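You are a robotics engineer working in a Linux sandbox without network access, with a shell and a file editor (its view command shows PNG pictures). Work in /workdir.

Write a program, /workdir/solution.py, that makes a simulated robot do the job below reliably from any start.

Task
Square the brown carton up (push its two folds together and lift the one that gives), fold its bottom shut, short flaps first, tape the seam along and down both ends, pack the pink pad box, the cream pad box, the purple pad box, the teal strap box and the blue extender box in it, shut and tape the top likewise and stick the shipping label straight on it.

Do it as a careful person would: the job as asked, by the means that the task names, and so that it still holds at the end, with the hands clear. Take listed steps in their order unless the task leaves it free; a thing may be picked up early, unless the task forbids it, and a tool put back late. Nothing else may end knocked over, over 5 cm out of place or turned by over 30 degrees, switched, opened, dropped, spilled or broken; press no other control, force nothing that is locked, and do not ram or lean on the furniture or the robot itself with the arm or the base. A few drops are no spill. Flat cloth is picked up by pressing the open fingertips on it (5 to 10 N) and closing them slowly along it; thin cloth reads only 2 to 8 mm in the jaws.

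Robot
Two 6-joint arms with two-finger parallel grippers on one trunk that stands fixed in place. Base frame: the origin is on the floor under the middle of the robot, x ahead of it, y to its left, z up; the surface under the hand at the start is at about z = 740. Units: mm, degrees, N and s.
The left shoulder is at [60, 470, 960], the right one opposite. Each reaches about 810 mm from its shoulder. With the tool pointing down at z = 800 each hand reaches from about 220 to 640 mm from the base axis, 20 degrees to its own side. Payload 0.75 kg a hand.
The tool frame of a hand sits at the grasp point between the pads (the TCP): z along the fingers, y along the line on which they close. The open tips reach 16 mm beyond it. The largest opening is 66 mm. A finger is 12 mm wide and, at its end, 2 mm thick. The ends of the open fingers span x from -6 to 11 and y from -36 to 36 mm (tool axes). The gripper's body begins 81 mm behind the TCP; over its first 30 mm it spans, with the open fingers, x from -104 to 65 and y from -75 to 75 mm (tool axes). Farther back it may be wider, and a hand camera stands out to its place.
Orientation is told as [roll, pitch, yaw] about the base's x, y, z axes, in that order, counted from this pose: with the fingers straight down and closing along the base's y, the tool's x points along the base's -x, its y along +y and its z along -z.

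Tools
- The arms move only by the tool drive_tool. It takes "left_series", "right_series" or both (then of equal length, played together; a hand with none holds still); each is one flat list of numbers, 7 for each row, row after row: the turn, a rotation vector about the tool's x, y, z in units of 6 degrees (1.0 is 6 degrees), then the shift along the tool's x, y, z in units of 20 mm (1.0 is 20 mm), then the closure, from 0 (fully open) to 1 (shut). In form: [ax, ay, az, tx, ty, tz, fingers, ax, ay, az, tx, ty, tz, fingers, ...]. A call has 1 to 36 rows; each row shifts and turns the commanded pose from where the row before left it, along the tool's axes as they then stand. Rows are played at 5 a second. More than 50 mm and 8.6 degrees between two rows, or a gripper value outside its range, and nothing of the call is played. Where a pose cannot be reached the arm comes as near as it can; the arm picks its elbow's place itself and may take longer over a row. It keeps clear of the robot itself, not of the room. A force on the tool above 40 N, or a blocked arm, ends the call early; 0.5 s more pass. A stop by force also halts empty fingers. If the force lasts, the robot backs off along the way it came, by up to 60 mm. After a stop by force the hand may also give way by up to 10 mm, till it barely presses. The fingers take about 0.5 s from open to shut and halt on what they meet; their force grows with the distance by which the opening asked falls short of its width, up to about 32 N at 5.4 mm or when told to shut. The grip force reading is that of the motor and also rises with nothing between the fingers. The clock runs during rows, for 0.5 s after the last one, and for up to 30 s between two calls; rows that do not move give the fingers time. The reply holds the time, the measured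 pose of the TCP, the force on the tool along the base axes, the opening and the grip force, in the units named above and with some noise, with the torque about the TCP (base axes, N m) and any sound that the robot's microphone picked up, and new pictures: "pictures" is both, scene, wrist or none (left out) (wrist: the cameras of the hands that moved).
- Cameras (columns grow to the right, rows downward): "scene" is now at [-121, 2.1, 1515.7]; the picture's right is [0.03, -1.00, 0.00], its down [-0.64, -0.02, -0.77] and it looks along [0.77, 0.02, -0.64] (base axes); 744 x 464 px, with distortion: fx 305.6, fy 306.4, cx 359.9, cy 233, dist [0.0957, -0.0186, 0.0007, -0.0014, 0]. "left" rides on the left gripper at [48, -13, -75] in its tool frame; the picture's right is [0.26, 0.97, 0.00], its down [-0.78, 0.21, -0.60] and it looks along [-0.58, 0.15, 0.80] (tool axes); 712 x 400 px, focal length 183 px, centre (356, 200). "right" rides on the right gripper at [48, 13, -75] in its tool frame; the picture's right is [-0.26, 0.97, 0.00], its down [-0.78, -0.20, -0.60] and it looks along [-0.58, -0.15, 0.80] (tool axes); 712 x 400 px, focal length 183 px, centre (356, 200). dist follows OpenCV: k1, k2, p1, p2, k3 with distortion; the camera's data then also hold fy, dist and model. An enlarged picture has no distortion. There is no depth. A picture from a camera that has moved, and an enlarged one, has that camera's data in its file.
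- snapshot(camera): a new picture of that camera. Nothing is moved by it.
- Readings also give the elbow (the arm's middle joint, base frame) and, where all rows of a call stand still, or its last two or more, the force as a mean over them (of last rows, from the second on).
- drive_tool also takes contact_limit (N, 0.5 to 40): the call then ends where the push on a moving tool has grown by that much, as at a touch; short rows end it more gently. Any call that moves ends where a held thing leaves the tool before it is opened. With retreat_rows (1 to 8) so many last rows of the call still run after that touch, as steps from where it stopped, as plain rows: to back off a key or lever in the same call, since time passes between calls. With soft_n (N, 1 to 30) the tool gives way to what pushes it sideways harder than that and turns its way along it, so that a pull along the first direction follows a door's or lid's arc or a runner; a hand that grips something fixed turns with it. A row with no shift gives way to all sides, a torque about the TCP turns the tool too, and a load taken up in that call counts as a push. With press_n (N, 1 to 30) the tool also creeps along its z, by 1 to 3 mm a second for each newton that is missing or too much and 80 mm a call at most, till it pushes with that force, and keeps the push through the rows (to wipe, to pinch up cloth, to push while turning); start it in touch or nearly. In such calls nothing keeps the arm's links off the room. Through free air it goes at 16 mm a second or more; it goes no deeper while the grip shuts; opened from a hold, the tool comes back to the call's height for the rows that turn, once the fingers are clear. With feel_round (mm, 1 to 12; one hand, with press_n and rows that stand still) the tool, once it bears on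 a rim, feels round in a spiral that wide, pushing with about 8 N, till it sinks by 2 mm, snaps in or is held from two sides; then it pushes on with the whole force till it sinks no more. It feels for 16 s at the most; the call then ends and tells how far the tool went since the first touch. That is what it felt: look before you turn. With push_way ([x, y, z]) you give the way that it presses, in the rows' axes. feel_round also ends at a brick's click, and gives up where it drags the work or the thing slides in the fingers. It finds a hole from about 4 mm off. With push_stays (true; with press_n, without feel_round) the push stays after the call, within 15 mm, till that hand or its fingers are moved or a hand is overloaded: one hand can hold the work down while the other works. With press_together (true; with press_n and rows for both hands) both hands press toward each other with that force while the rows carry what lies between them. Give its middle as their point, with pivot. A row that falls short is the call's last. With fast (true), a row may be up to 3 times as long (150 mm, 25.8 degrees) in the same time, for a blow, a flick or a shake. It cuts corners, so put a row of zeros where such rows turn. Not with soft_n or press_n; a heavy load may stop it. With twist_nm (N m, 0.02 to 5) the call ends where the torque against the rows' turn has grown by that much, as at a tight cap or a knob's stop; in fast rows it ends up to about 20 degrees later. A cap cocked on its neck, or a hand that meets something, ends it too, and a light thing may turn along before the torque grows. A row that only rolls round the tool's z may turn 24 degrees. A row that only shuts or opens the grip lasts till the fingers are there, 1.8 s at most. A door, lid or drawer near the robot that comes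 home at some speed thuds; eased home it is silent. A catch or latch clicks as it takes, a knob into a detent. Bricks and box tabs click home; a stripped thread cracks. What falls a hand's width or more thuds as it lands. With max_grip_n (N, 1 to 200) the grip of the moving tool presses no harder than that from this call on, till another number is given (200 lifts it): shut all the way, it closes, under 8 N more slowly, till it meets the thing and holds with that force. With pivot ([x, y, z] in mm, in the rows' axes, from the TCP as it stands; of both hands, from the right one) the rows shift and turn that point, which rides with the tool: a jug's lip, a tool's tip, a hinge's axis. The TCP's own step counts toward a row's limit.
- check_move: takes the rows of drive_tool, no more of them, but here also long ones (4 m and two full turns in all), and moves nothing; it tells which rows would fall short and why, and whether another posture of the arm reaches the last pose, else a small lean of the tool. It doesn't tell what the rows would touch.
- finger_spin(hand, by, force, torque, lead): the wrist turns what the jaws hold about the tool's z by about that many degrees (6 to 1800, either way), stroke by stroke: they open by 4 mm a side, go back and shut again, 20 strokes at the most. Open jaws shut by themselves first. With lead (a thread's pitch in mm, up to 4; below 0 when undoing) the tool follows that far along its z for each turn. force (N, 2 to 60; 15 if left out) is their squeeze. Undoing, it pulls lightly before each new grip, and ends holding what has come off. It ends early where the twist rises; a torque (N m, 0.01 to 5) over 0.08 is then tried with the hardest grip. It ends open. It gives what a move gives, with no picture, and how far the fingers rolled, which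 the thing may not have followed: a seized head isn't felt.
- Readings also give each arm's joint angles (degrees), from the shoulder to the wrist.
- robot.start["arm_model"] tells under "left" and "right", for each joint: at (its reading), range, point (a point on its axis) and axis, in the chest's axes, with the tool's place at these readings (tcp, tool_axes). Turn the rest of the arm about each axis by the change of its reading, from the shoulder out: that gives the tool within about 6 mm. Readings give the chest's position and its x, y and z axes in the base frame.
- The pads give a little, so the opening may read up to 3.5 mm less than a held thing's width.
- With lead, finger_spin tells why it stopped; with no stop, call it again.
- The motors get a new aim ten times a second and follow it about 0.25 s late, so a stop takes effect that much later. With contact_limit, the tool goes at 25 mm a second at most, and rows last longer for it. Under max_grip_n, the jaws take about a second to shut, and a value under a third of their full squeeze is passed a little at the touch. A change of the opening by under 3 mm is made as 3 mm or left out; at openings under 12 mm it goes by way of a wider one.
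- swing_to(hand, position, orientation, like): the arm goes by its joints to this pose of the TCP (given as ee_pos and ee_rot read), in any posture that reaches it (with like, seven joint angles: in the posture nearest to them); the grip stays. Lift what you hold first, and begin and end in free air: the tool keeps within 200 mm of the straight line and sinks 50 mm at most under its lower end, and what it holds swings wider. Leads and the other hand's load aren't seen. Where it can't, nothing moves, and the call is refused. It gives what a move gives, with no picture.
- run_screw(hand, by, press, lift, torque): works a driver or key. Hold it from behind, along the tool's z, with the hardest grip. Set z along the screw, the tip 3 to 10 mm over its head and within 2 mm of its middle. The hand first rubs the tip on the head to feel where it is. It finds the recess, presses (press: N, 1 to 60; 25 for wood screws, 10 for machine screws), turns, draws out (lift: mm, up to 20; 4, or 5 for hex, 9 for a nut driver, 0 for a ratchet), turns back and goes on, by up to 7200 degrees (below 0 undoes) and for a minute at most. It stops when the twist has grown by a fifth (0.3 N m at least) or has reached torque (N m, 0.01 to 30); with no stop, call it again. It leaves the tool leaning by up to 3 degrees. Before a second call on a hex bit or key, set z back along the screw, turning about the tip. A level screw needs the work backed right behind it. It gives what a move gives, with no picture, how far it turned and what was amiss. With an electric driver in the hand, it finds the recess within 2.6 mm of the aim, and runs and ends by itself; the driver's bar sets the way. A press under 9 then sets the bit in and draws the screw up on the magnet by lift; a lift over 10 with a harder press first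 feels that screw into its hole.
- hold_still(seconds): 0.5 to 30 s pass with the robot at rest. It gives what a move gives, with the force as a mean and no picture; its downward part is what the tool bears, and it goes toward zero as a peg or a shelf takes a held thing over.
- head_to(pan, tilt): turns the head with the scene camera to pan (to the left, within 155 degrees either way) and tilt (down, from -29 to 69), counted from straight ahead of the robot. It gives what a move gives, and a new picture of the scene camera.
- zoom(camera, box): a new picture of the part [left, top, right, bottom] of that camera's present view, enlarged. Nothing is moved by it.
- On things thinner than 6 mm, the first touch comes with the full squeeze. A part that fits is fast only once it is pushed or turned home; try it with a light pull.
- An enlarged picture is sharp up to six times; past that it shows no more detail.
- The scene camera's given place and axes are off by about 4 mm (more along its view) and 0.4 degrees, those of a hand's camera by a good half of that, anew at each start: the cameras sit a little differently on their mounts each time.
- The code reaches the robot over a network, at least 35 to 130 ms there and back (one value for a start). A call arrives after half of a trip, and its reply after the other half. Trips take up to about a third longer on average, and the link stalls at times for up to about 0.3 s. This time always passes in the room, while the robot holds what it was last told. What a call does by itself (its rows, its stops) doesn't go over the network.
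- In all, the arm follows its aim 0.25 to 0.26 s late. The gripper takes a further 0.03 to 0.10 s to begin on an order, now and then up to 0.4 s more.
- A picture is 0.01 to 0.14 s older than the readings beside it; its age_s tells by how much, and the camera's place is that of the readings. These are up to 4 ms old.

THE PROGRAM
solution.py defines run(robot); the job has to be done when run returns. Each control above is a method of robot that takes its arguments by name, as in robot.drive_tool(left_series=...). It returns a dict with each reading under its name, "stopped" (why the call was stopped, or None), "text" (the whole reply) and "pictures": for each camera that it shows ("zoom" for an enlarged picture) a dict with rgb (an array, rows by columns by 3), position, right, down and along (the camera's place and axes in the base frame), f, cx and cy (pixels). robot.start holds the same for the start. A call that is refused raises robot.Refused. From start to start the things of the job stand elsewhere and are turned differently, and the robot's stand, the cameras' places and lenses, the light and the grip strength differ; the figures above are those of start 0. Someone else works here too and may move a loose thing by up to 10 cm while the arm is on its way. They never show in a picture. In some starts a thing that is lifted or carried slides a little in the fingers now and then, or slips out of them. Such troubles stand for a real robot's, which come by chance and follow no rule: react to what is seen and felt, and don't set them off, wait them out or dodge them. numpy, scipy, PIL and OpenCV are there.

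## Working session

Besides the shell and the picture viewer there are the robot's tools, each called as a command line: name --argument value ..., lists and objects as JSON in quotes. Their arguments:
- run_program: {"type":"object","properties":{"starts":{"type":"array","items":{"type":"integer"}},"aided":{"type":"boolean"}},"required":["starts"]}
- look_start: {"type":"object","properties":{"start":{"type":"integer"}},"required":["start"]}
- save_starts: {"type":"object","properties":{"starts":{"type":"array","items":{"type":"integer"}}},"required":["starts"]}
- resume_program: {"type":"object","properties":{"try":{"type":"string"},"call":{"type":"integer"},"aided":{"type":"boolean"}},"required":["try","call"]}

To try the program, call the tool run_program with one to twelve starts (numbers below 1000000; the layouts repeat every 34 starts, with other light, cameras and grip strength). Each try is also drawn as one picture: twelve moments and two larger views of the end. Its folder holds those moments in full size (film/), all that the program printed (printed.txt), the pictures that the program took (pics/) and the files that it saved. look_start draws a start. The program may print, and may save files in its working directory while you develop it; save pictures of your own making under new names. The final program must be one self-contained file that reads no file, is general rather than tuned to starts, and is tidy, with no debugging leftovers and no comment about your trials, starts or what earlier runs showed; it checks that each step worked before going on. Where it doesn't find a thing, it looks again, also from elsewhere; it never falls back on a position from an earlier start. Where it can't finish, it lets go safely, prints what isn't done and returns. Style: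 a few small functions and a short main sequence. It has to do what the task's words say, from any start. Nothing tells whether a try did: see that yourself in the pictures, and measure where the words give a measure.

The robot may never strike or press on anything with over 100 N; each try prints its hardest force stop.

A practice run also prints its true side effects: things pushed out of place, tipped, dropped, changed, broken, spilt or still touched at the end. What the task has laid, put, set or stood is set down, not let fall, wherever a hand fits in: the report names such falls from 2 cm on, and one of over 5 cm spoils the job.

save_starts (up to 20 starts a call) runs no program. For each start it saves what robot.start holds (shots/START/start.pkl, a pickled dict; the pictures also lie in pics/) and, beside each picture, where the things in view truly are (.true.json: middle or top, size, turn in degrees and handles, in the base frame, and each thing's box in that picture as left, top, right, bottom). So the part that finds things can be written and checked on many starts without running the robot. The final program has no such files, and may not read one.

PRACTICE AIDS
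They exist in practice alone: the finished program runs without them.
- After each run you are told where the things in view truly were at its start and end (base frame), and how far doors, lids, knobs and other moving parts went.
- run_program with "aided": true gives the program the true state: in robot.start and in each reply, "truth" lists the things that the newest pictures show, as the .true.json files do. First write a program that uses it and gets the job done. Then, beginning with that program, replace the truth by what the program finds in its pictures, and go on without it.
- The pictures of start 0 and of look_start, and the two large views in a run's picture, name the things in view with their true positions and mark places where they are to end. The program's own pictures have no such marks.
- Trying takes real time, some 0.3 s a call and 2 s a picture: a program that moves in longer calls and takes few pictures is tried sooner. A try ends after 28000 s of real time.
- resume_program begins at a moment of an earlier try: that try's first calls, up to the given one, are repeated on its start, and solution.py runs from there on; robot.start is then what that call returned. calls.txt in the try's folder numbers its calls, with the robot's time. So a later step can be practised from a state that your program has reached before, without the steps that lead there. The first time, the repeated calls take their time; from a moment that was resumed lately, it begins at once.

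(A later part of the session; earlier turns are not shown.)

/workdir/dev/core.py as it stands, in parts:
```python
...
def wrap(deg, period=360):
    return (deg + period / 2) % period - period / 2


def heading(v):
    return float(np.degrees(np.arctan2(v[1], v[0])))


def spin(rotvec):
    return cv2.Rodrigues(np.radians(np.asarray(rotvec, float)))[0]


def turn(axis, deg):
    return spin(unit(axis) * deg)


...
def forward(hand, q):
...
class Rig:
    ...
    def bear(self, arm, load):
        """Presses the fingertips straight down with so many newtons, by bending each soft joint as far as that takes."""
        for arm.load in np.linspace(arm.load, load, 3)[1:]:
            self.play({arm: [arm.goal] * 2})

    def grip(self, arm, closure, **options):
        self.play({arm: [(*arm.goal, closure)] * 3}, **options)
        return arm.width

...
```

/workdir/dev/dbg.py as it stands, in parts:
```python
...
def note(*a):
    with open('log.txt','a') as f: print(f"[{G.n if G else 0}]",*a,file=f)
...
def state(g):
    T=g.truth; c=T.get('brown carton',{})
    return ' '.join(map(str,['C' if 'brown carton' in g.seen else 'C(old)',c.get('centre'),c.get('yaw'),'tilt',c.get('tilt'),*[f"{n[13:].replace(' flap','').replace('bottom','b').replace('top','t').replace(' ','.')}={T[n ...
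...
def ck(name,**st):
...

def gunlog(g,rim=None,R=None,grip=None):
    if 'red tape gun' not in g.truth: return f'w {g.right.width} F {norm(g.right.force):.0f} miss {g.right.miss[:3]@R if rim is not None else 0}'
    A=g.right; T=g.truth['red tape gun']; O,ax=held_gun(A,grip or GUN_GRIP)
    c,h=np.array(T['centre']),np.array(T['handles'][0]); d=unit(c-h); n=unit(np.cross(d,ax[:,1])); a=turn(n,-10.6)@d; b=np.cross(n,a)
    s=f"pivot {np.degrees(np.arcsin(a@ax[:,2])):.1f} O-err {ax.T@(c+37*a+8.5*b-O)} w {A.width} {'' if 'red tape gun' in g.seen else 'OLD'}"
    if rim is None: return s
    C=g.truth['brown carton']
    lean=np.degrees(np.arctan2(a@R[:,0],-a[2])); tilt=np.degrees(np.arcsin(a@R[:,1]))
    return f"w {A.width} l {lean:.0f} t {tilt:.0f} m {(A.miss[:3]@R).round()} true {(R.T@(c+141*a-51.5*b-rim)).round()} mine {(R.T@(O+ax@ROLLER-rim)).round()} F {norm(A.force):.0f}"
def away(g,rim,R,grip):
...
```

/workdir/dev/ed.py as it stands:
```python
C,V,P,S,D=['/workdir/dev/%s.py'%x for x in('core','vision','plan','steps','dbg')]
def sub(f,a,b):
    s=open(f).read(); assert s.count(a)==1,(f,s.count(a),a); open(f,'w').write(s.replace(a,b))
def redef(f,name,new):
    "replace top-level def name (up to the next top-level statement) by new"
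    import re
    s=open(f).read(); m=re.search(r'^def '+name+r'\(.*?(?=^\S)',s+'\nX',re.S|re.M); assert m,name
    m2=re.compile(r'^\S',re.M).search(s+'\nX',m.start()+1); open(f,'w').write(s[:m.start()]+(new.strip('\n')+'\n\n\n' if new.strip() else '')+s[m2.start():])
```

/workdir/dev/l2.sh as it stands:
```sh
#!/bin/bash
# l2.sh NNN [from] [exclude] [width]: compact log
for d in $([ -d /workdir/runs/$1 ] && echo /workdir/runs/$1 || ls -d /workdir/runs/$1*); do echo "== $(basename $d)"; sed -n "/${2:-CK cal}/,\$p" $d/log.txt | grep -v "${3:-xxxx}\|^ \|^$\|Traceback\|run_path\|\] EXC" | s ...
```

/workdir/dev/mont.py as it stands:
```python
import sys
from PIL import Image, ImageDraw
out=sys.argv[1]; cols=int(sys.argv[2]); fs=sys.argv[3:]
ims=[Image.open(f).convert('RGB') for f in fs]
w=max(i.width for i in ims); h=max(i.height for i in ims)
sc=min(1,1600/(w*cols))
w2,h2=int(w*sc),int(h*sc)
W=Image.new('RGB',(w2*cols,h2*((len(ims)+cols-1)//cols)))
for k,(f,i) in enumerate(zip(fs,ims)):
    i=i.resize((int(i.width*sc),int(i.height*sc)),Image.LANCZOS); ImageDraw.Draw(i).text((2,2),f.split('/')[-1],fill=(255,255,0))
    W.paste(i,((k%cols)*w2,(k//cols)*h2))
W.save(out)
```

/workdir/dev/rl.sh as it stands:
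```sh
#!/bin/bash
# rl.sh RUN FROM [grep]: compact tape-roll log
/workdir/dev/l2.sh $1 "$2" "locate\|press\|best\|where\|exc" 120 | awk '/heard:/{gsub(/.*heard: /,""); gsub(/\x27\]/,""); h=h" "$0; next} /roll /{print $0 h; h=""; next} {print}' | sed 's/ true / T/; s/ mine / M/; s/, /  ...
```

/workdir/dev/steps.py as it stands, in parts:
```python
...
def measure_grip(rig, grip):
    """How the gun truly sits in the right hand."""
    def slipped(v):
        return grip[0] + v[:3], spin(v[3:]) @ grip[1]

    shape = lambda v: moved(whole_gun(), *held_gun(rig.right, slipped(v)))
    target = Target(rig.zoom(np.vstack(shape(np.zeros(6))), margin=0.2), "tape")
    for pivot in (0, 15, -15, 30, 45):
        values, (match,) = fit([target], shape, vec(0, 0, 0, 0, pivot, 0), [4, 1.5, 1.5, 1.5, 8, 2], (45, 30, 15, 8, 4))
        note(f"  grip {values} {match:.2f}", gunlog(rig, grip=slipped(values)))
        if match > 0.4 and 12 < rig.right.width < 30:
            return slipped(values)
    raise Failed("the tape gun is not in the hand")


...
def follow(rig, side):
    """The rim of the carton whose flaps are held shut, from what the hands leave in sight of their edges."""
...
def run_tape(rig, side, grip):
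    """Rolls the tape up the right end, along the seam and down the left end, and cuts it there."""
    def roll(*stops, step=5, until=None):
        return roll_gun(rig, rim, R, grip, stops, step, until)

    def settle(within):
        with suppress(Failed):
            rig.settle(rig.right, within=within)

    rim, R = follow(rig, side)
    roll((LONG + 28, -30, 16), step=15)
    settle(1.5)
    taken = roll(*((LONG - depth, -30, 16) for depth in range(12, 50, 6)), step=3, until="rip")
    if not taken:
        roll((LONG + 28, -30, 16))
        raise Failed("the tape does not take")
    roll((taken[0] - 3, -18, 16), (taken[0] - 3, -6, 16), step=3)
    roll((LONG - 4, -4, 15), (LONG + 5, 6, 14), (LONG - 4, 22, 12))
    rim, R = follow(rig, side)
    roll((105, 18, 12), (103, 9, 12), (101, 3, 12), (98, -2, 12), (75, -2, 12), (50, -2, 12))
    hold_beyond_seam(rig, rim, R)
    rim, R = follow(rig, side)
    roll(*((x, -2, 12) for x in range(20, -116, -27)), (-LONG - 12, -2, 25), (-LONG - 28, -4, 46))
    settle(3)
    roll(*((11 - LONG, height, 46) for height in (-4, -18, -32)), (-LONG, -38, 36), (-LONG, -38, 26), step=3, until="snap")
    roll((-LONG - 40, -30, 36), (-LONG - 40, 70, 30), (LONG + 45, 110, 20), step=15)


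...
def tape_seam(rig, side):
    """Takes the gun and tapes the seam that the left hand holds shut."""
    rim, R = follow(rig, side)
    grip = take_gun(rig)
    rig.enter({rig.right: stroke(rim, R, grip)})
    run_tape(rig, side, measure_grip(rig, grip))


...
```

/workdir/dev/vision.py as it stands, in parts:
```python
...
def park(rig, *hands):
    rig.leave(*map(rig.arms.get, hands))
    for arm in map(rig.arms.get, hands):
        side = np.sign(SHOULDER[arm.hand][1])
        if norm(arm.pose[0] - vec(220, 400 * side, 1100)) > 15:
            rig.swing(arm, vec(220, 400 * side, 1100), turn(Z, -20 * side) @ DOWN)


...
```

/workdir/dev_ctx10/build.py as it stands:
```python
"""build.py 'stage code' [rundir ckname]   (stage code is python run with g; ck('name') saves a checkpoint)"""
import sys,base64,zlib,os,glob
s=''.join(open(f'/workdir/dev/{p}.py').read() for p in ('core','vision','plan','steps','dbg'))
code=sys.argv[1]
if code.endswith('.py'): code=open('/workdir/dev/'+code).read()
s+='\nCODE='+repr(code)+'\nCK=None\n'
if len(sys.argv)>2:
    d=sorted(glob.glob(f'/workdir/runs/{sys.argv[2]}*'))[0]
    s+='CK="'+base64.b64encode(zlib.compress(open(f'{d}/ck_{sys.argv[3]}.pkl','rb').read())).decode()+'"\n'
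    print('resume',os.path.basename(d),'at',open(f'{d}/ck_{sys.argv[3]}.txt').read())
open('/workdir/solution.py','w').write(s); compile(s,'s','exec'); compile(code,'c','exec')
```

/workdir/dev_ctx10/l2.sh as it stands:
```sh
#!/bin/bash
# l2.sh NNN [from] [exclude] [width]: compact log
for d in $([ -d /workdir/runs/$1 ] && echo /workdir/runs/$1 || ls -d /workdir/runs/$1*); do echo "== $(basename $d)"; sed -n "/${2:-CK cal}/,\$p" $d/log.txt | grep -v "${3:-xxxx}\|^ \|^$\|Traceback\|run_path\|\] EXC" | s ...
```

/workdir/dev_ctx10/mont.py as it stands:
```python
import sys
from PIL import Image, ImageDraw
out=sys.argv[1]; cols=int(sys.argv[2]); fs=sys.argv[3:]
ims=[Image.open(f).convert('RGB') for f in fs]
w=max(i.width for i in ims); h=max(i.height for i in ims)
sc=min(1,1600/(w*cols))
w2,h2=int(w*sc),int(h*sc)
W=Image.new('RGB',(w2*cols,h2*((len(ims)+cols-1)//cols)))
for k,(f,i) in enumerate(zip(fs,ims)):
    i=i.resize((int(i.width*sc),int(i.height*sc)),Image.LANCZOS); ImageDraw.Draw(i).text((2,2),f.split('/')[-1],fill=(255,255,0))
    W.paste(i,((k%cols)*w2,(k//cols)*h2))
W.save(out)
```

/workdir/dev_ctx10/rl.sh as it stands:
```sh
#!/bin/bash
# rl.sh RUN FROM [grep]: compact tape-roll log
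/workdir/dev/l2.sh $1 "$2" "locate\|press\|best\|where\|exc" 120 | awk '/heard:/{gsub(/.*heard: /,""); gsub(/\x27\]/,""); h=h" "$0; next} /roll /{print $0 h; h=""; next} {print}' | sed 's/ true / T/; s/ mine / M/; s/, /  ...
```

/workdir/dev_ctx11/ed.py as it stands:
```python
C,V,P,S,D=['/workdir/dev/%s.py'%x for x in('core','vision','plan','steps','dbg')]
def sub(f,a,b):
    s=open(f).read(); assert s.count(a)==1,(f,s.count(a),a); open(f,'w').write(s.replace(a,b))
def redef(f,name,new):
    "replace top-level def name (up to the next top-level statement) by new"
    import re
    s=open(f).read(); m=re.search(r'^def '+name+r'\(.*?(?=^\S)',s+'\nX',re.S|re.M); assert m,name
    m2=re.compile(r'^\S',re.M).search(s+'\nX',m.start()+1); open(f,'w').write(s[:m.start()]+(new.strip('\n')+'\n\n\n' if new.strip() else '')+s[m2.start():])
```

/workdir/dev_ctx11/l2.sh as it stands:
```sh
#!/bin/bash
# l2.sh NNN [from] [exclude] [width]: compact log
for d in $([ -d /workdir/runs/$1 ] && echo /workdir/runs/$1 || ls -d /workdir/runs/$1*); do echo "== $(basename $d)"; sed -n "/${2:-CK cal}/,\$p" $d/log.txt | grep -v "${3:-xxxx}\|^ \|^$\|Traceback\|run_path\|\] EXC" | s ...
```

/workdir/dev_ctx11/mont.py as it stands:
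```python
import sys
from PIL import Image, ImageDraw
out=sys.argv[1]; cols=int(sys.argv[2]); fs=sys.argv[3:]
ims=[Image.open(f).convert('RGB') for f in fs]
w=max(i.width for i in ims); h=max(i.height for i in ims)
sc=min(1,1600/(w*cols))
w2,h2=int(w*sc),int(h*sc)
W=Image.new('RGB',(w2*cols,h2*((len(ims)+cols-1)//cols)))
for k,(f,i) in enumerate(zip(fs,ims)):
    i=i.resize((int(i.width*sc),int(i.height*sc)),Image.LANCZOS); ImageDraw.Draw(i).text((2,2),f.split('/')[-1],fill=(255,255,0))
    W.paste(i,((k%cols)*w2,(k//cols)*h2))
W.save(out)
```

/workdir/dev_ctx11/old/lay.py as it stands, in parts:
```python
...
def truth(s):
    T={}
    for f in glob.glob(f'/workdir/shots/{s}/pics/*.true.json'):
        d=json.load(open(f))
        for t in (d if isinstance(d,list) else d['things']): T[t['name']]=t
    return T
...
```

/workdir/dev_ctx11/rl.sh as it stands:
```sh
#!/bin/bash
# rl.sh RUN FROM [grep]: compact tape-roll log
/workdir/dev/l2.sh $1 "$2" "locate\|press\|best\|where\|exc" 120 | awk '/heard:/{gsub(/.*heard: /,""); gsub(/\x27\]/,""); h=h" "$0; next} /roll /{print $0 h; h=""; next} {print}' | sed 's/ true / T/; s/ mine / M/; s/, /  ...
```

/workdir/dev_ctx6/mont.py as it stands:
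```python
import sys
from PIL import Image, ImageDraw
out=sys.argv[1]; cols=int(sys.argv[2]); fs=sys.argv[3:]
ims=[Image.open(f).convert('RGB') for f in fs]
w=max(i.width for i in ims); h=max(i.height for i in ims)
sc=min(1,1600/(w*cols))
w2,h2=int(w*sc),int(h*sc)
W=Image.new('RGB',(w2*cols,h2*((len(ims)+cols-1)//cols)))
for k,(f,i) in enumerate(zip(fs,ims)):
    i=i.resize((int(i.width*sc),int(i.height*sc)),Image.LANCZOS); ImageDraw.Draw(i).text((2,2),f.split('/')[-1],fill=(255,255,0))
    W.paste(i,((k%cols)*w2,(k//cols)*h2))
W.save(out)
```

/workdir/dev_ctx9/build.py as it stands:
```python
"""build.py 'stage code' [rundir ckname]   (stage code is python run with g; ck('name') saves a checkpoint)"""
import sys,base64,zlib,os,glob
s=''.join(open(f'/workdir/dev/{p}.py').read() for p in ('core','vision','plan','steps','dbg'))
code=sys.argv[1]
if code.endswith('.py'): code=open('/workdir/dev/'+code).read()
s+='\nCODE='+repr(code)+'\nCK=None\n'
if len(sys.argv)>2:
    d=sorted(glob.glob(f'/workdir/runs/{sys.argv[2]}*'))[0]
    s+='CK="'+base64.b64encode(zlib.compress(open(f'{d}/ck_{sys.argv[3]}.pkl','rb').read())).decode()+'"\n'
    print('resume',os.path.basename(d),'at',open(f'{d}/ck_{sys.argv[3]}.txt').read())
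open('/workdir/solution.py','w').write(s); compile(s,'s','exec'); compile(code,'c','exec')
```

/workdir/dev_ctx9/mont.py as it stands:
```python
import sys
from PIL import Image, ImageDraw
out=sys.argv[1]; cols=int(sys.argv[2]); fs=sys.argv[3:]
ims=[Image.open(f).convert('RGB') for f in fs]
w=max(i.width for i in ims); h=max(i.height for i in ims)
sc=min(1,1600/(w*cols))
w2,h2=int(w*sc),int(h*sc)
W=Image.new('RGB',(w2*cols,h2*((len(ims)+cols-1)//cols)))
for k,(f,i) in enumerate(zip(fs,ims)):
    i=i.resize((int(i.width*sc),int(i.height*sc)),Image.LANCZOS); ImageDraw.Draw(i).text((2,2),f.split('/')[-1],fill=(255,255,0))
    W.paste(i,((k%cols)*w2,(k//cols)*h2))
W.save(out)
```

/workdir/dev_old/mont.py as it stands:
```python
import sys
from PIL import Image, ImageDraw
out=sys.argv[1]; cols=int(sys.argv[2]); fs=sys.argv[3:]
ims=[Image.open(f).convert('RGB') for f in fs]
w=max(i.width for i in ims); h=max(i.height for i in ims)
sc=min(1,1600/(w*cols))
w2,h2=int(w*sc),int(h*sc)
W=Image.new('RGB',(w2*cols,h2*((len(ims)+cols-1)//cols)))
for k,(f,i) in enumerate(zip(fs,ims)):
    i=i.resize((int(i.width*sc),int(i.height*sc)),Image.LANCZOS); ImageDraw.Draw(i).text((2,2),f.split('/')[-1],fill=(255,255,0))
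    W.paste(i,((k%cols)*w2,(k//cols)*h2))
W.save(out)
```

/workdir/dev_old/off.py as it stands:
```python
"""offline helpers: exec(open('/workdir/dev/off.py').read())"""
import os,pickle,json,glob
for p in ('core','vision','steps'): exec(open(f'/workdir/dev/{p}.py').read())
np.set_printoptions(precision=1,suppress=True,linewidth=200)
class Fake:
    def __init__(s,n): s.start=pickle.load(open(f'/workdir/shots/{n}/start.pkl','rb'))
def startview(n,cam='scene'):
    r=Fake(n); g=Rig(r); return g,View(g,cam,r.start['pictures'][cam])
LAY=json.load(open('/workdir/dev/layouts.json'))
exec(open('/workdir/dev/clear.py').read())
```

```bash
cd /workdir; python3 - <<'E'
exec(open('dev/ed.py').read())
sub(D,"""    C=g.truth['brown carton']
""","""    C=g.truth['brown carton']; RT=turn(Z,R_yaw(R,C['yaw'])); cc=np.array(C['centre'],float)
    rimT=cc+RT[:,1]*86.75*np.sign((rim-cc)@RT[:,1]); rimT[2]=rim[2]
""")
sub(D,"true {(R.T@(c+141*a-51.5*b-rim)).round()}","true {(RT.T@(c+141*a-51.5*b-rimT)).round()}")
sub(D,"def gunlog(","def R_yaw(R,yaw): return heading(R[:,0])+wrap(yaw-heading(R[:,0]),180)\ndef gunlog(")
sub(S,"""        return grip[0] + v[:3], spin(v[3:]) @ grip[1]""","""        return grip[0] + v[:3], grip[1] @ spin(v[3:])""")
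sub(S,"[4, 1.5, 1.5, 1.5, 8, 2]","[3, 1.5, 1.5, 1.5, 8, 4]")
sub(S,"""    rim, R = follow(rig, side)
    roll((105, 18, 12)""","""    grip = measure_grip(rig, grip)
    rim, R = follow(rig, side)
    roll((105, 18, 12)""")
E
cat > dev/e33.py <<'E'
tape_seam(g,'bottom'); ck('taped')
g.bear(g.left,0); park(g,'left'); note(state(g))
E
cat dev/build.py; python3 dev/build.py e33.py 083_start8 held_bottom 083_start24 held_bottom 083_start27 held_bottom 083_start1 held_bottom 083_start21 held_bottom 083_start23 held_bottom
```

```text
"""build.py 'stage code' [rundir ckname]...   (stage code is python run with g; ck('name') saves a checkpoint)"""
import sys,base64,zlib,os,glob
s=''.join(open(f'/workdir/dev/{p}.py').read() for p in ('core','vision','plan','steps','dbg'))
code=sys.argv[1]
if code.endswith('.py'): code=open('/workdir/dev/'+code).read()
s+='\nCODE='+repr(code)+'\nCK={}\n'
for run,name in zip(sys.argv[2::2],sys.argv[3::2]):
    d=sorted(glob.glob(f'/workdir/runs/{run}*'))[0]; n,t=open(f'{d}/ck_{name}.txt').read().split()
    s+=f'CK[{t}]="'+base64.b64encode(zlib.compress(open(f'{d}/ck_{name}.pkl','rb').read())).decode()+'"\n'
    print('resume',os.path.basename(d),'at',n,t)
open('/workdir/solution.py','w').write(s); compile(s,'s','exec'); compile(code,'c','exec')
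resume 083_start8 at 192 269.3
resume 083_start24 at 187 277.3
resume 083_start27 at 249 348.2
resume 083_start1 at 180 257.6
resume 083_start21 at 180 265.9
resume 083_start23 at 186 266.8
```

resume_program --try "083_start8" --call 192 --aided true

```text
start 8: the program ran to its end; ended at 320 s after 40 calls; force stops 0; side effects: order carton back bottom is still touched; order carton front bottom is still touched; order gun is still touched; picture: runs/084_start8/film.png
truly, at the start (base frame, mm): pink pad box middle [608.0, 380.0, 767.0], turned 1.0 degrees; brown carton inside top [440.0, 35.0, 828.0], turned -109.0 degrees; cream pad box middle [463.0, 382.0, 767.0], turned -4.0 degrees; purple pad box middle [652.0, 293.0, 767.0], turned -1.0 degrees; teal strap box middle [529.0, 295.0, 764.0], turned 2.0 degrees; blue extender box middle [417.0, 296.0, 764.0], turned -5.0 degrees; shipping label middle [662.0, -172.0, 815.0], turned -84.0 degrees; brown carton back bottom flap middle [338.0, -109.0, 752.0], turned to 0.0 degrees (shut 90.0, open 0.0); brown carton front bottom flap middle [394.0, 51.0, 742.0], turned to 0.0 degrees (shut 90.0, open 0.0); brown carton left bottom flap middle [409.0, 83.0, 749.0], turned to 0.0 degrees (shut 90.0, open 0.0); brown carton back wall middle [426.0, -140.0, 752.0], turned to 178.0 degrees (shut 90.0, open 0.0); brown carton left wall middle [494.0, 54.0, 749.0], turned to 2.0 degrees (shut 90.0, open 0.0); goods board middle [538.0, 338.0, 744.0], turned -91.0 degrees; brown carton back top flap middle [515.0, -171.0, 752.0], turned to 0.0 degrees (shut 90.0, open 0.0); brown carton front top flap middle [571.0, -11.0, 742.0], turned to 0.0 degrees (shut 90.0, open 0.0); brown carton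 left top flap middle [579.0, 24.0, 749.0], turned to 0.0 degrees (shut 90.0, open 0.0)
truly, at the end (base frame, mm): brown carton middle [293.0, -222.0, 876.0], turned -80.0 degrees; pink pad box middle [608.0, 380.0, 767.0], turned 1.0 degrees; brown carton inside top [378.0, -206.0, 921.0], turned -80.0 degrees; cream pad box middle [463.0, 382.0, 767.0], turned -4.0 degrees; purple pad box middle [652.0, 293.0, 767.0], turned -1.0 degrees; teal strap box middle [529.0, 295.0, 764.0], turned 2.0 degrees; blue extender box middle [417.0, 296.0, 764.0], turned -5.0 degrees; shipping label middle [662.0, -172.0, 815.0], turned -84.0 degrees; brown carton left bottom flap middle [365.0, -125.0, 923.0], turned to 90.0 degrees (shut 90.0, open 0.0); red tape gun middle [414.0, -358.0, 1044.0], turned -67.0 degrees; brown carton left wall middle [355.0, -83.0, 876.0], turned to 92.1 degrees (shut 90.0, open 0.0); brown carton back bottom flap middle [420.0, -192.0, 927.0], turned to 90.3 degrees (shut 90.0, open 0.0); brown carton front bottom flap middle [335.0, -214.0, 927.0], turned to 90.3 degrees (shut 90.0, open 0.0); brown carton back wall middle [462.0, -184.0, 876.0], turned to 87.9 degrees (shut 90.0, open 0.0); brown carton right bottom flap middle [390.0, -281.0, 923.0], turned to 90.0 degrees (shut 90.0, open 0.0); brown carton left top flap middle [356.0, -83.0, 786.0], turned to 0.0 degrees (shut 90.0, open 0.0)
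truly, parts that move: brown carton back bottom flap turns from 90 (shut) to 0 (open) degrees: 0 at the start, 0 to 90.3 on the way, 90.3 at the end; brown carton front bottom flap turns from 90 (shut) to 0 (open) degrees: 0 at the start, 0 to 90.3 on the way, 90.3 at the end; brown carton left bottom flap turns from 90 (shut) to 0 (open) degrees: 0 at the start, 0 to 97.4 on the way, 90 at the end; brown carton back wall turns from 90 (shut) to 0 (open) degrees: 178 at the start, 45 to 178 on the way, 87.9 at the end; brown carton left wall turns from 90 (shut) to 0 (open) degrees: 2 at the start, 2 to 135 on the way, 92.1 at the end; brown carton back top flap turns from 90 (shut) to 0 (open) degrees: 0 at the start, -2.8 to 2.7 on the way, -0.9 at the end; brown carton front top flap turns from 90 (shut) to 0 (open) degrees: 0 at the start, -1.8 to 4.5 on the way, 4.5 at the end; brown carton left top flap turns from 90 (shut) to 0 (open) degrees: 0 at the start, 0 to 0 on the way, 0 at the end
EXC Failed('the tape does not take')
```

resume_program --try "083_start27" --call 249 --aided true

```text
start 27: the program ran to its end; ended at 396 s after 36 calls; force stops 0; side effects: order carton back bottom is still touched; order carton front bottom is still touched; order gun is still touched; picture: runs/085_start27/film.png
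truly, at the start (base frame, mm): pink pad box middle [562.0, 152.0, 767.0], turned -2.0 degrees; brown carton inside top [426.0, -123.0, 828.0], turned -100.0 degrees; cream pad box middle [418.0, 161.0, 767.0], turned -7.0 degrees; purple pad box middle [602.0, 63.0, 767.0], turned -4.0 degrees; teal strap box middle [479.0, 71.0, 764.0], turned -1.0 degrees; blue extender box middle [368.0, 78.0, 764.0], turned -8.0 degrees; shipping label middle [685.0, -367.0, 815.0], turned -98.0 degrees; goods board middle [490.0, 113.0, 744.0], turned -94.0 degrees; brown carton left bottom flap middle [387.0, -81.0, 749.0], turned to 0.0 degrees (shut 90.0, open 0.0); brown carton back bottom flap middle [348.0, -282.0, 752.0], turned to 0.0 degrees (shut 90.0, open 0.0); brown carton front bottom flap middle [377.0, -115.0, 742.0], turned to 0.0 degrees (shut 90.0, open 0.0); brown carton left wall middle [476.0, -97.0, 749.0], turned to 2.0 degrees (shut 90.0, open 0.0); brown carton back wall middle [440.0, -299.0, 752.0], turned to 178.0 degrees (shut 90.0, open 0.0); brown carton left top flap middle [564.0, -112.0, 749.0], turned to 0.0 degrees (shut 90.0, open 0.0); brown carton back top flap middle [532.0, -315.0, 752.0], turned to 0.0 degrees (shut 90.0, open 0.0); brown carton front top flap middle [562.0, -148.0, 742.0], turned to 0.0 degrees (shut 90.0, open 0.0)
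truly, at the end (base frame, mm): brown carton middle [299.0, -213.0, 876.0], turned -78.0 degrees; pink pad box middle [567.0, 163.0, 767.0], turned -1.0 degrees; brown carton inside top [383.0, -195.0, 921.0], turned -78.0 degrees; cream pad box middle [422.0, 170.0, 767.0], turned -6.0 degrees; purple pad box middle [607.0, 75.0, 767.0], turned -3.0 degrees; teal strap box middle [485.0, 89.0, 764.0], turned -1.0 degrees; blue extender box middle [373.0, 87.0, 764.0], turned -7.0 degrees; shipping label middle [685.0, -367.0, 815.0], turned -98.0 degrees; brown carton left bottom flap middle [368.0, -116.0, 923.0], turned to 90.0 degrees (shut 90.0, open 0.0); red tape gun middle [428.0, -354.0, 1039.0], turned -56.0 degrees; brown carton back bottom flap middle [426.0, -183.0, 927.0], turned to 90.3 degrees (shut 90.0, open 0.0); brown carton left wall middle [358.0, -74.0, 876.0], turned to 91.1 degrees (shut 90.0, open 0.0); brown carton front bottom flap middle [341.0, -204.0, 927.0], turned to 90.3 degrees (shut 90.0, open 0.0); brown carton back wall middle [468.0, -174.0, 876.0], turned to 88.9 degrees (shut 90.0, open 0.0); brown carton right bottom flap middle [398.0, -271.0, 923.0], turned to 90.0 degrees (shut 90.0, open 0.0); brown carton left top flap middle [358.0, -74.0, 786.0], turned to 0.0 degrees (shut 90.0, open 0.0)
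truly, parts that move: brown carton left bottom flap turns from 90 (shut) to 0 (open) degrees: 0 at the start, 0 to 97.7 on the way, 90 at the end; brown carton back bottom flap turns from 90 (shut) to 0 (open) degrees: 0 at the start, 0 to 90.3 on the way, 90.3 at the end; brown carton front bottom flap turns from 90 (shut) to 0 (open) degrees: 0 at the start, 0 to 90.3 on the way, 90.3 at the end; brown carton left wall turns from 90 (shut) to 0 (open) degrees: 2 at the start, 2 to 135 on the way, 91.1 at the end; brown carton back wall turns from 90 (shut) to 0 (open) degrees: 178 at the start, 45 to 178 on the way, 88.9 at the end; brown carton left top flap turns from 90 (shut) to 0 (open) degrees: 0 at the start, 0 to 0 on the way, 0 at the end; brown carton back top flap turns from 90 (shut) to 0 (open) degrees: 0 at the start, -1.1 to 2.7 on the way, -1 at the end; brown carton front top flap turns from 90 (shut) to 0 (open) degrees: 0 at the start, -1.5 to 4 on the way, 3.8 at the end
EXC Failed('the tape does not take')
```

```bash
cd /workdir; dev/rl.sh 084 "." | cut -c1-150; dev/rl.sh 085 "." | cut -c1-150
```

```text
== 084_start8
[193] follow [377.9 -205.6 -78.3] 0.26 
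[202] seen [548 -359.3 17.5] [546.8 -357.3 18 ] OLD [515 -382 769] yaw 18 tilt 0
[208] at gun pivot 0.1 O-err [0.2 -4.5 0.6] w 45.6 
[212] grip [-1.6 1.1 -1 -0.4 -4.7 0.5] 0.75 pivot 0.2 O-err [-0 -2.2 0.1] w 21.8 
[218] grip [-2.6 -2.1 -2 -0.1 0.2 0.1] 0.69 pivot 0.4 O-err [1.4 -1.9 1 ] w 21.8 
[219] follow [374.9 -200.9 -76.3] 0.42 
[220] [152 -30 16] w 21.8 l 16 t -1 m [1 1 3] T[141 -0 -34] M[149 -1 -33] F 3
[224] [112 -30 16] w 22.8 l 22 t -0 m [-7 -3 -3] T[129 5 -27] M[126 5 -26] F 19
[225] [106 -30 16] w 23.5 l 25 t 1 m [-7 0 -3] T[131 7 -25] M[120 3 -26] F 19
[226] [100 -30 16] w 23.5 l 26 t 0 m [-8 -1 -3] T[131 3 -25] M[117 3 -26] F 20
[227] [94 -30 16] w 23.8 l 27 t 1 m [-10 -1 -4] T[132 6 -22] M[115 3 -24] F 20
[228] [88 -30 16] w 24.1 l 29 t -0 m [-11 -1 -5] T[133 5 -20] M[111 3 -23] F 21
[229] [82 -30 16] w 24.8 l 30 t 0 m [-10 -1 -6] T[132 10 -17] M[105 4 -22] F 20
[230] [76 -30 16] w 25.2 l 31 t -0 m [-11 -0 -6] T[132 13 -16] M[100 3 -22] F 20
[231] [152 -30 16] w 22.4 l 19 t 3 m [2 2 -2] T[150 16 -33] M[150 -1 -28] F 15
[231] C [293 -222 876] -80 tilt 90 back.b=90 back.wall=88 front.b=90 left.b=90 left.wall=92 right.b=90
== 085_start27
[250] follow [386.1 -198.5 -76.3] 0.47 
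[254] seen [554.1 -577 -2.1] [553 -576.3 -2.3] OLD [520 -582 769] yaw -2 tilt 0
[261] at gun pivot -0.2 O-err [4.1 2.7 0.5] w 45.8 
[265] grip [-2.6 1.5 -1.3 -0.1 -5.2 0.2] 0.75 pivot 0.5 O-err [1.7 3 0.9] w 21.8 
[271] grip [3.4 -2.2 -0.6 -0.1 -0.5 0.1] 0.70 pivot 1.1 O-err [1.1 -4 -0.2] w 21.8 
[272] follow [386.2 -198.3 -76.3] 0.47 
[273] [152 -30 16] w 21.8 l 16 t -1 m [1 1 3] T[144 -1 -35] M[149 -0 -33] F 4
[277] [112 -30 16] w 22.8 l 23 t -1 m [-6 -1 -0] T[135 0 -29] M[125 3 -29] F 20
[278] [106 -30 16] w 23.3 l 25 t -1 m [-6 -1 -0] T[134 -1 -29] M[119 2 -29] F 20
[279] [100 -30 16] w 23.5 l 26 t -0 m [-9 -0 -1] T[134 -1 -28] M[117 2 -28] F 20
[280] [94 -30 16] w 23.9 l 27 t -0 m [-10 -0 -2] T[135 1 -25] M[114 3 -27] F 20
[281] [88 -30 16] w 24.4 l 29 t -0 m [-11 -0 -2] T[134 5 -23] M[111 3 -26] F 21
[282] [82 -30 16] w 24.8 l 30 t -0 m [-10 1 -3] T[136 6 -21] M[103 2 -26] F 20
[283] [76 -30 16] w 25.6 l 32 t -1 m [-10 -0 -2] T[138 8 -19] M[97 2 -26] F 21
[284] [152 -30 16] w 22.6 l 19 t 6 m [0 3 1] T[161 27 -38] M[150 -1 -31] F 14
[284] C [299 -213 876] -78 tilt 90 back.b=90 back.wall=89 front.b=90 left.b=90 left.wall=91 right.b=90
```

```bash
cd /workdir; ls runs/084_start8/film runs/084_start8/pics | tr '\n' ' '; python3 -c "
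from PIL import Image
im=Image.open('runs/084_start8/film.png'); print(im.size)"; grep -n "heard" runs/08[12]_start27/log.txt | head; dev/rl.sh 082 . | cut -c1-130 | tail -22
```

```text
runs/084_start8/film: 00_0s.png 01_22s.png 02_39s.png 03_62s.png 04_79s.png 05_102s.png 06_124s.png 07_154s.png 08_189s.png 09_236s.png 10_279s.png 11_320s.png  runs/084_start8/pics: 228_zoom.json 228_zoom.png 229_zoom.json 229_zoom.png 230_zoom.json 230_zoom.png 232_right.json 232_right.png 238_right.json 238_right.png 249_zoom.json 249_zoom.png 255_zoom.json 255_zoom.png 256_zoom.json 256_zoom.png 270_scene.json 270_scene.png (1280, 1000)
runs/082_start27/log.txt:8:[283]   ! drive_tool ['heard: rip']
== 082_start27
[274] [152 -30 10] w 21.8 lean 9 tilt -2 miss [0 1 4] T[146 1 -37] M[150 3 -34] F 5 C [302 -24
[277] [132 -30 10] w 21.8 lean 10 tilt -1 miss [-2 -3 -1] T[131 8 -31] M[136 9 -29] F 16 C [302
[278] [126 -30 10] w 21.8 lean 12 tilt -0 miss [-3 -1 -2] T[133 7 -31] M[134 7 -28] F 16 C [302
[279] [120 -30 10] w 22.1 lean 14 tilt -0 miss [-4 -0 -3] T[132 8 -31] M[130 6 -27] F 15 C [302
[280] [114 -30 10] w 22.4 lean 16 tilt 0 miss [-5 1 -2] T[134 7 -31] M[126 5 -28] F 17 C [302 
[281] [108 -30 10] w 22.9 lean 16 tilt 1 miss [-5 -0 -2] T[130 10 -31] M[120 6 -28] F 16 C [303
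[282] [102 -30 10] w 23.3 lean 19 tilt 1 miss [-5 -0 -2] T[133 10 -31] M[115 6 -28] F 18 C [303
[283] [96 -30 10] w 23.8 lean 20 tilt 1 miss [-7 0 -2] T[132 10 -31] M[110 6 -28] F 19 C [303  rip
```

View /workdir/runs/084_start8/film.png

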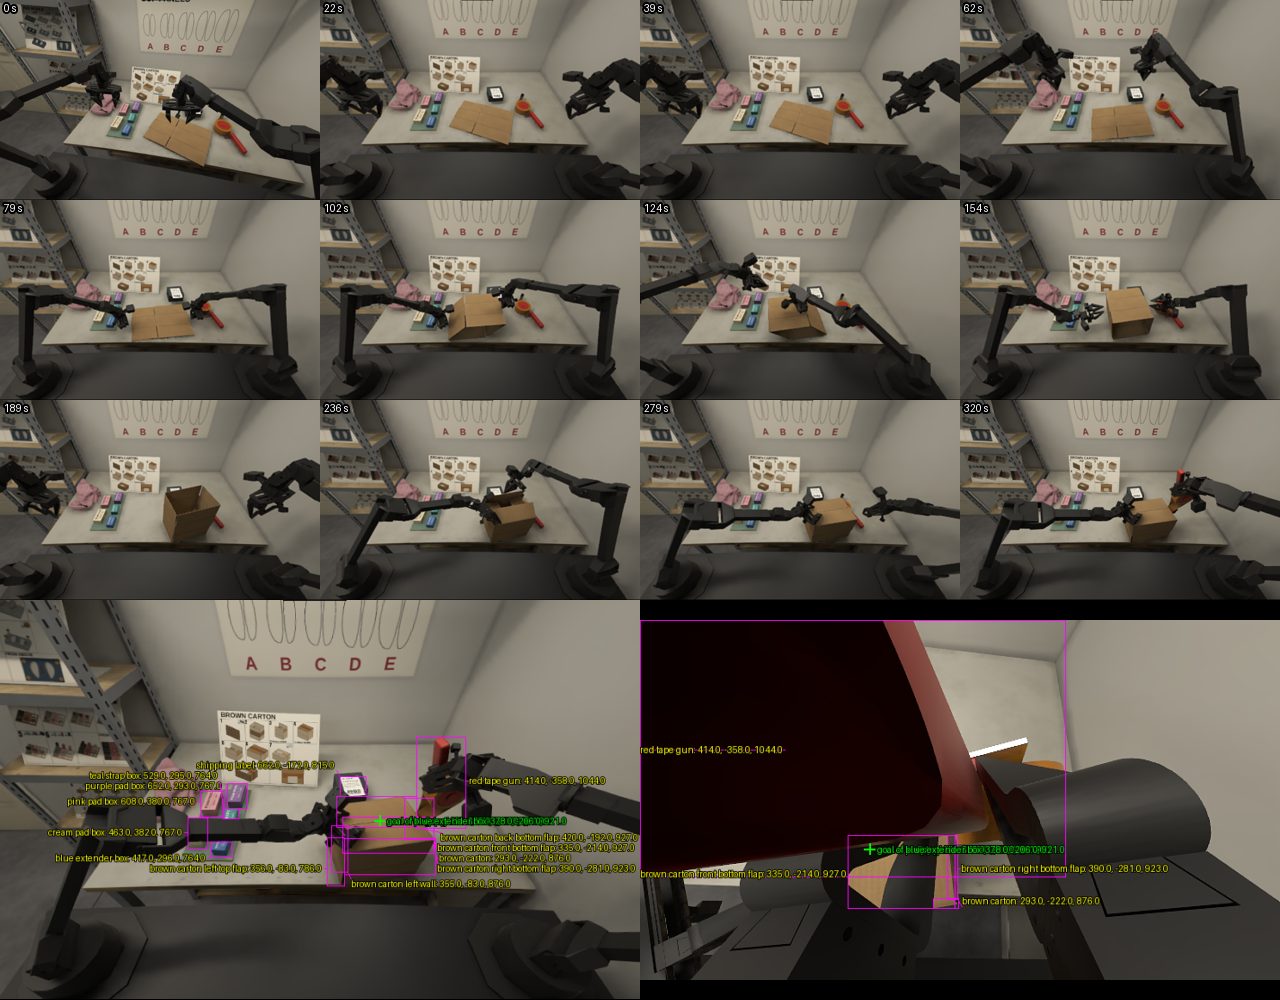

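```bash
cd /workdir; cat dev/crop.py; ls runs/018*/pics | tr '\n' ' '; python3 dev/mont.py view/a.png 2 runs/084_start8/pics/{238_right,249_zoom,255_zoom,230_zoom}.png
```

```text
"""crop.py cols file:x0,y0,x1,y1 ... -> view/a.png (each crop scaled to 400 high)"""
import sys
from PIL import Image, ImageDraw
cols=int(sys.argv[1]); ims=[]
for a in sys.argv[2:]:
    f,b=a.split(':'); i=Image.open(f).convert('RGB').crop([int(c) for c in b.split(',')]); s=min(400/i.height,400/i.width); i=i.resize((int(i.width*s),int(i.height*s)),Image.LANCZOS)
    ImageDraw.Draw(i).text((2,2),f.replace('runs/','').replace('pics/',''),fill=(255,255,0)); ims.append(i)
W=Image.new('RGB',(400*cols,400*((len(ims)+cols-1)//cols)))
for k,i in enumerate(ims): W.paste(i,((k%cols)*400,(k//cols)*400))
W.save('/workdir/view/a.png')
028_scene.json 028_scene.png 029_zoom.json 029_zoom.png 031_right.json 031_right.png 032_zoom.json 032_zoom.png 035_right.json 035_right.png 036_zoom.json 036_zoom.png 038_right.json 038_right.png 039_zoom.json 039_zoom.png 041_right.json 041_right.png 042_zoom.json 042_zoom.png 045_right.json 045_right.png 046_zoom.json 046_zoom.png 048_right.json 048_right.png 049_zoom.json 049_zoom.png 
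```

View /workdir/view/a.png

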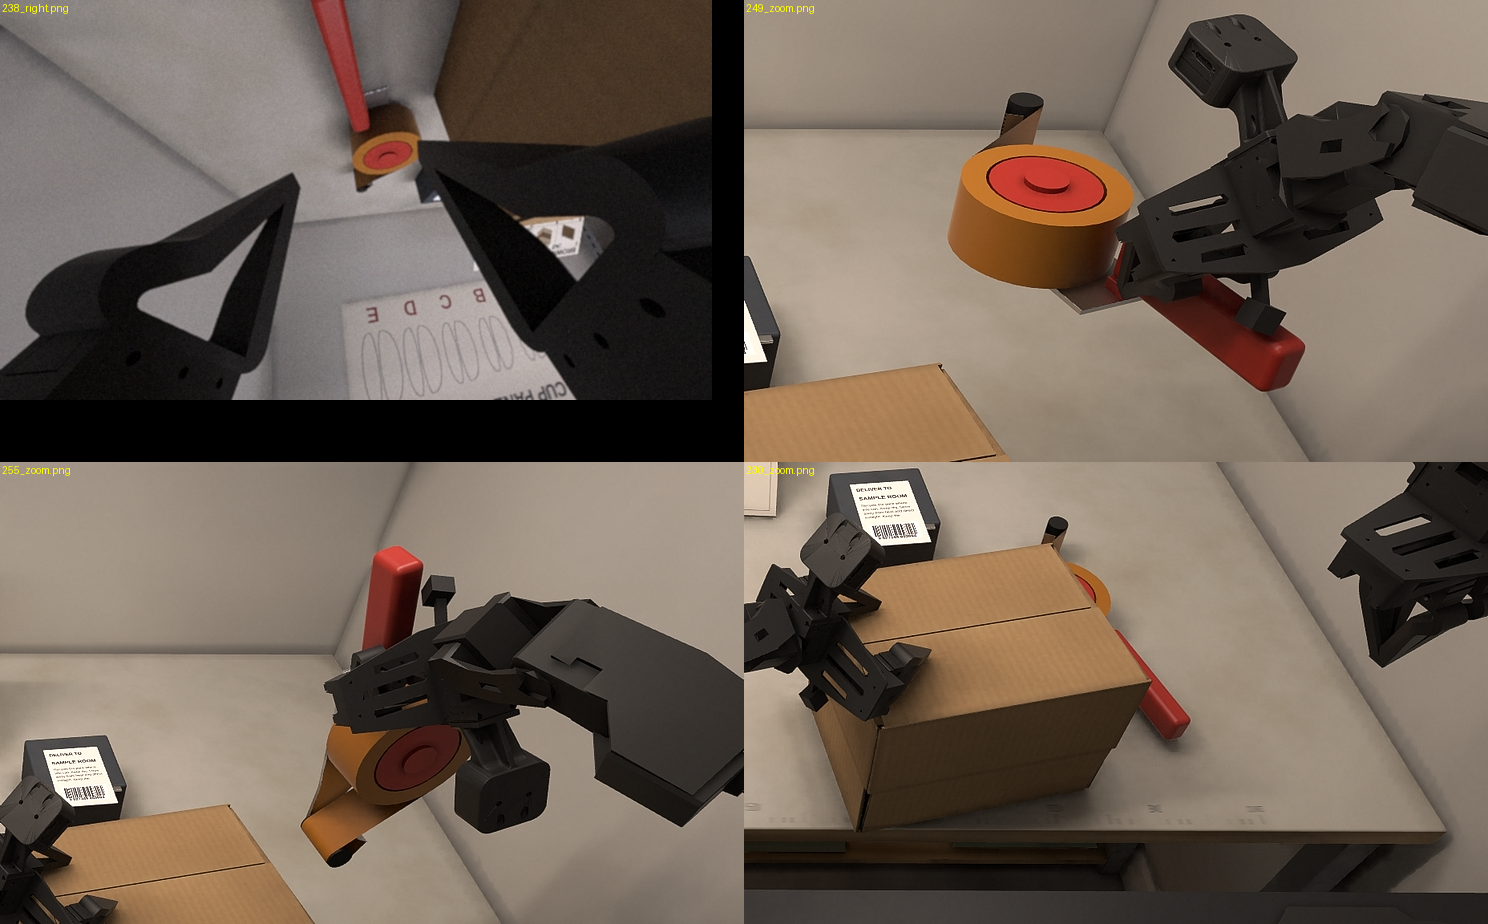

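```bash
cd /workdir; python3 dev/mont.py view/a.png 2 runs/018*/pics/{032,036,042,046}_zoom.png; ls runs/018*/*.pkl
```

```text
runs/018_start6/v27.pkl
runs/018_start6/v30.pkl
runs/018_start6/v33.pkl
runs/018_start6/v36.pkl
runs/018_start6/v39.pkl
runs/018_start6/v42.pkl
```

View /workdir/view/a.png

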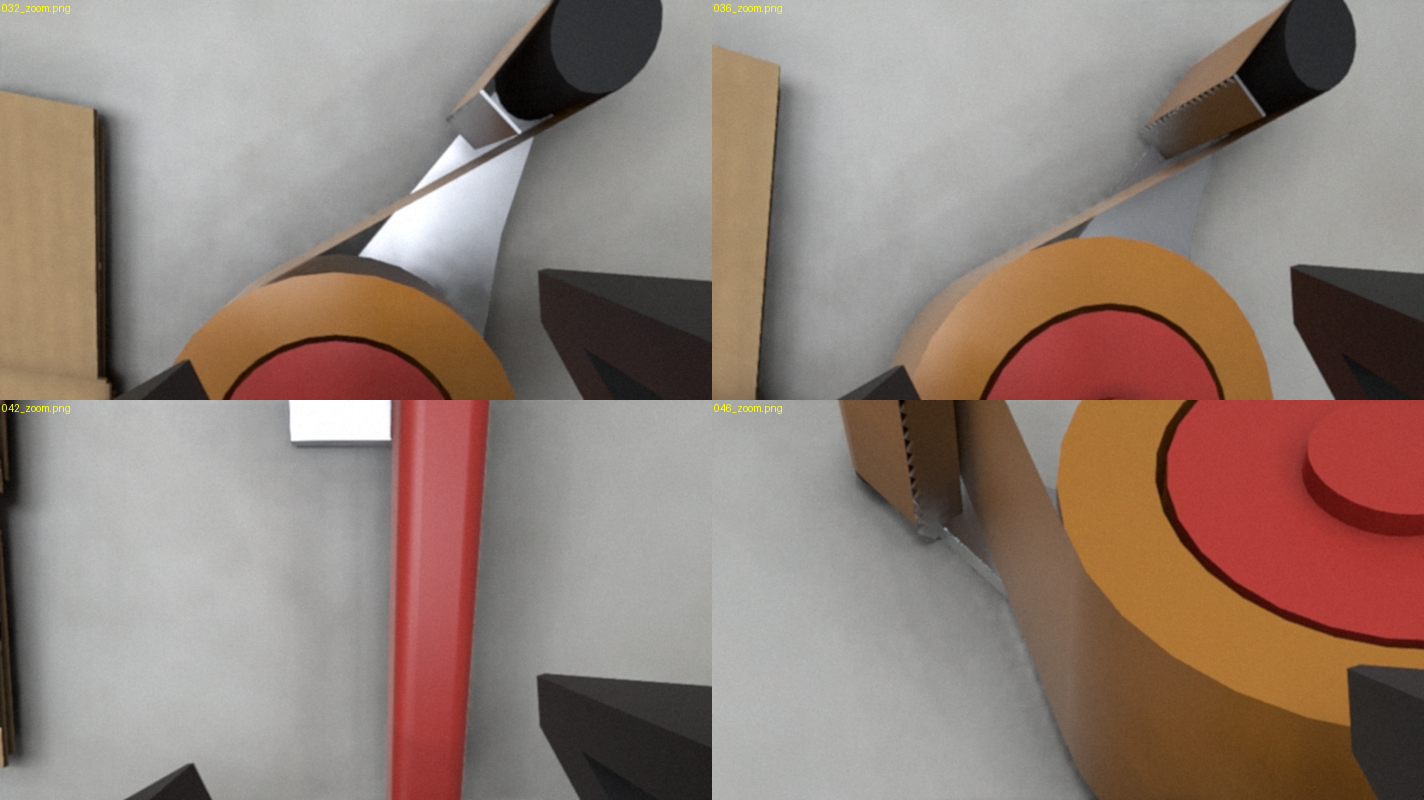

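```bash
cd /workdir; cat > dev/x7.py <<'E'
exec(open('/workdir/dev/off.py').read())
import sys
np.set_printoptions(precision=2)
f=glob.glob(f'/workdir/runs/{sys.argv[1]}*/kp.txt')[0]; L=[l.split() for l in open(f) if l.startswith('right')]
for i,w in list(enumerate(L))[eval('slice('+sys.argv[2]+')')]:
    v=np.array(w[2:],float); q=v[6:12]; p,R=forward('right',q)
    print(i,p.round(),'dq',wrap(v[:6]-q).round(1),'F',v[12:15].round(),'Tz %.2f'%(v[15:18]@R[:,2]))
E
python3 dev/x7.py 084 -11,None; python3 dev/x7.py 082 -10,None; python3 dev/x7.py 083_start8 0,None | awk '$3+0<-340 && $3+0>-400 && $4+0>1040 && $4+0<1100' | head -0; python3 dev/x7.py 083_start8 112,122
```

```text
20 [ 414. -334. 1076.] dq [-0.4 -0.1 -1.  -0.4 -0.6 -0.8] F [-7. -3. -3.] Tz 0.22
21 [ 414. -335. 1076.] dq [-0.  -1.2 -1.4 -0.8 -0.2 -0.4] F [ -2.  -1. -13.] Tz 0.05
22 [ 414. -333. 1078.] dq [ 0.1 -1.9 -1.2 -0.8 -0.2 -0.3] F [  4.  -1. -13.] Tz 0.19
23 [ 408. -301. 1081.] dq [ 1.1 -0.4 -1.1 -0.4 -0.3  2. ] F [ -7. -14. -10.] Tz -0.44
24 [ 404. -296. 1082.] dq [ 0.9 -0.1 -1.4 -0.  -0.2  1.8] F [ -7. -15. -10.] Tz -0.37
25 [ 404. -292. 1081.] dq [ 1.2 -0.2 -1.4  0.  -0.1  2.1] F [ -6. -17.  -9.] Tz -0.44
26 [ 403. -287. 1082.] dq [ 1.3 -0.2 -1.2  0.1 -0.3  3. ] F [ -4. -17. -10.] Tz -0.59
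27 [ 402. -282. 1083.] dq [ 1.5 -0.1 -1.1  0.1 -0.3  3.4] F [ -5. -18.  -9.] Tz -0.69
28 [ 401. -276. 1084.] dq [ 1.4 -0.3 -1.   0.5 -0.5  3. ] F [ -3. -18.  -9.] Tz -0.71
29 [ 399. -271. 1084.] dq [ 1.4 -0.3 -1.   0.7 -0.6  3. ] F [ -4. -18.  -9.] Tz -0.79
30 [ 411. -333. 1080.] dq [-0.3 -2.4  0.4 -0.8 -0.8 -0.5] F [11. 10. -1.] Tz 0.09
0 [ 419. -372. 1069.] dq [ 0.2 -0.  -0.5 -0.8  0.4  0.1] F [2. 0. 5.] Tz 0.16
1 [ 421. -372. 1071.] dq [-0.1 -0.  -1.4 -0.   0.5 -1. ] F [-8. -3. -6.] Tz 0.11
2 [ 422. -370. 1074.] dq [-0.2 -0.3 -1.6  0.1 -0.1 -1.2] F [-10.  -3. -11.] Tz 0.05
3 [ 419. -354. 1075.] dq [ 0.8 -0.3 -1.2 -1.1 -0.3  1.2] F [ -9.  -9. -10.] Tz -0.05
4 [ 417. -349. 1076.] dq [ 0.5 -0.3 -1.2 -0.   0.1  1.2] F [ -7. -10. -10.] Tz -0.25
5 [ 415. -345. 1077.] dq [ 0.8 -0.1 -1.3 -0.1 -0.   1.7] F [ -6. -10.  -9.] Tz -0.36
6 [ 413. -340. 1076.] dq [ 0.6 -0.1 -1.3  0.1  0.4  1.6] F [ -7. -12. -10.] Tz -0.43
7 [ 413. -335. 1077.] dq [ 0.8 -0.2 -1.1 -0.4  0.4  2.3] F [ -6. -12.  -9.] Tz -0.40
8 [ 411. -329. 1077.] dq [ 0.6 -0.3 -1.1  0.1  0.6  1.8] F [ -7. -14. -11.] Tz -0.42
9 [ 410. -325. 1077.] dq [ 0.8 -0.2 -1.2 -0.1  0.7  1.7] F [ -7. -13. -11.] Tz -0.43
112 [ 393. -442.  910.] dq [ 0.3  0.5  0.1  0.1 -0.9  0.7] F [1. 0. 7.] Tz -0.04
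113 [ 482. -412.  805.] dq [ 0.2 -0.2 -0.   4.1 -0.3 -3.7] F [-7. -2.  6.] Tz -0.06
114 [ 484. -412.  806.] dq [-0.  -0.5  0.   1.6  0.2 -1.6] F [-1. -1.  2.] Tz -0.07
115 [ 488. -411.  770.] dq [-0.1  0.  -0.7  0.5  0.2 -0.4] F [-10.  -0.   8.] Tz -0.05
116 [ 487. -417.  768.] dq [ 0.  -0.1 -0.2  1.  -0.3 -0.9] F [-5.  1.  6.] Tz -0.03
117 [ 484. -412.  766.] dq [-0.  -0.8  0.2  0.3  0.  -0.4] F [ 4.  1. -2.] Tz 0.05
118 [ 484. -415.  766.] dq [-0.3 -1.7  0.1  0.3  0.5 -0.4] F [10.  1. -8.] Tz -0.07
119 [ 484. -415.  766.] dq [-0.1 -1.7  0.   0.7  0.4 -0.7] F [ 8.  2. -3.] Tz 0.01
120 [ 479. -416.  797.] dq [ 0.  -3.  -0.3 -0.5  0.   0.8] F [ 10.  -0. -11.] Tz 0.01
121 [ 480. -414. 1017.] dq [ 0.1 -2.7 -1.1  0.2 -0.   0.1] F [  2.  -0. -13.] Tz -0.02
```

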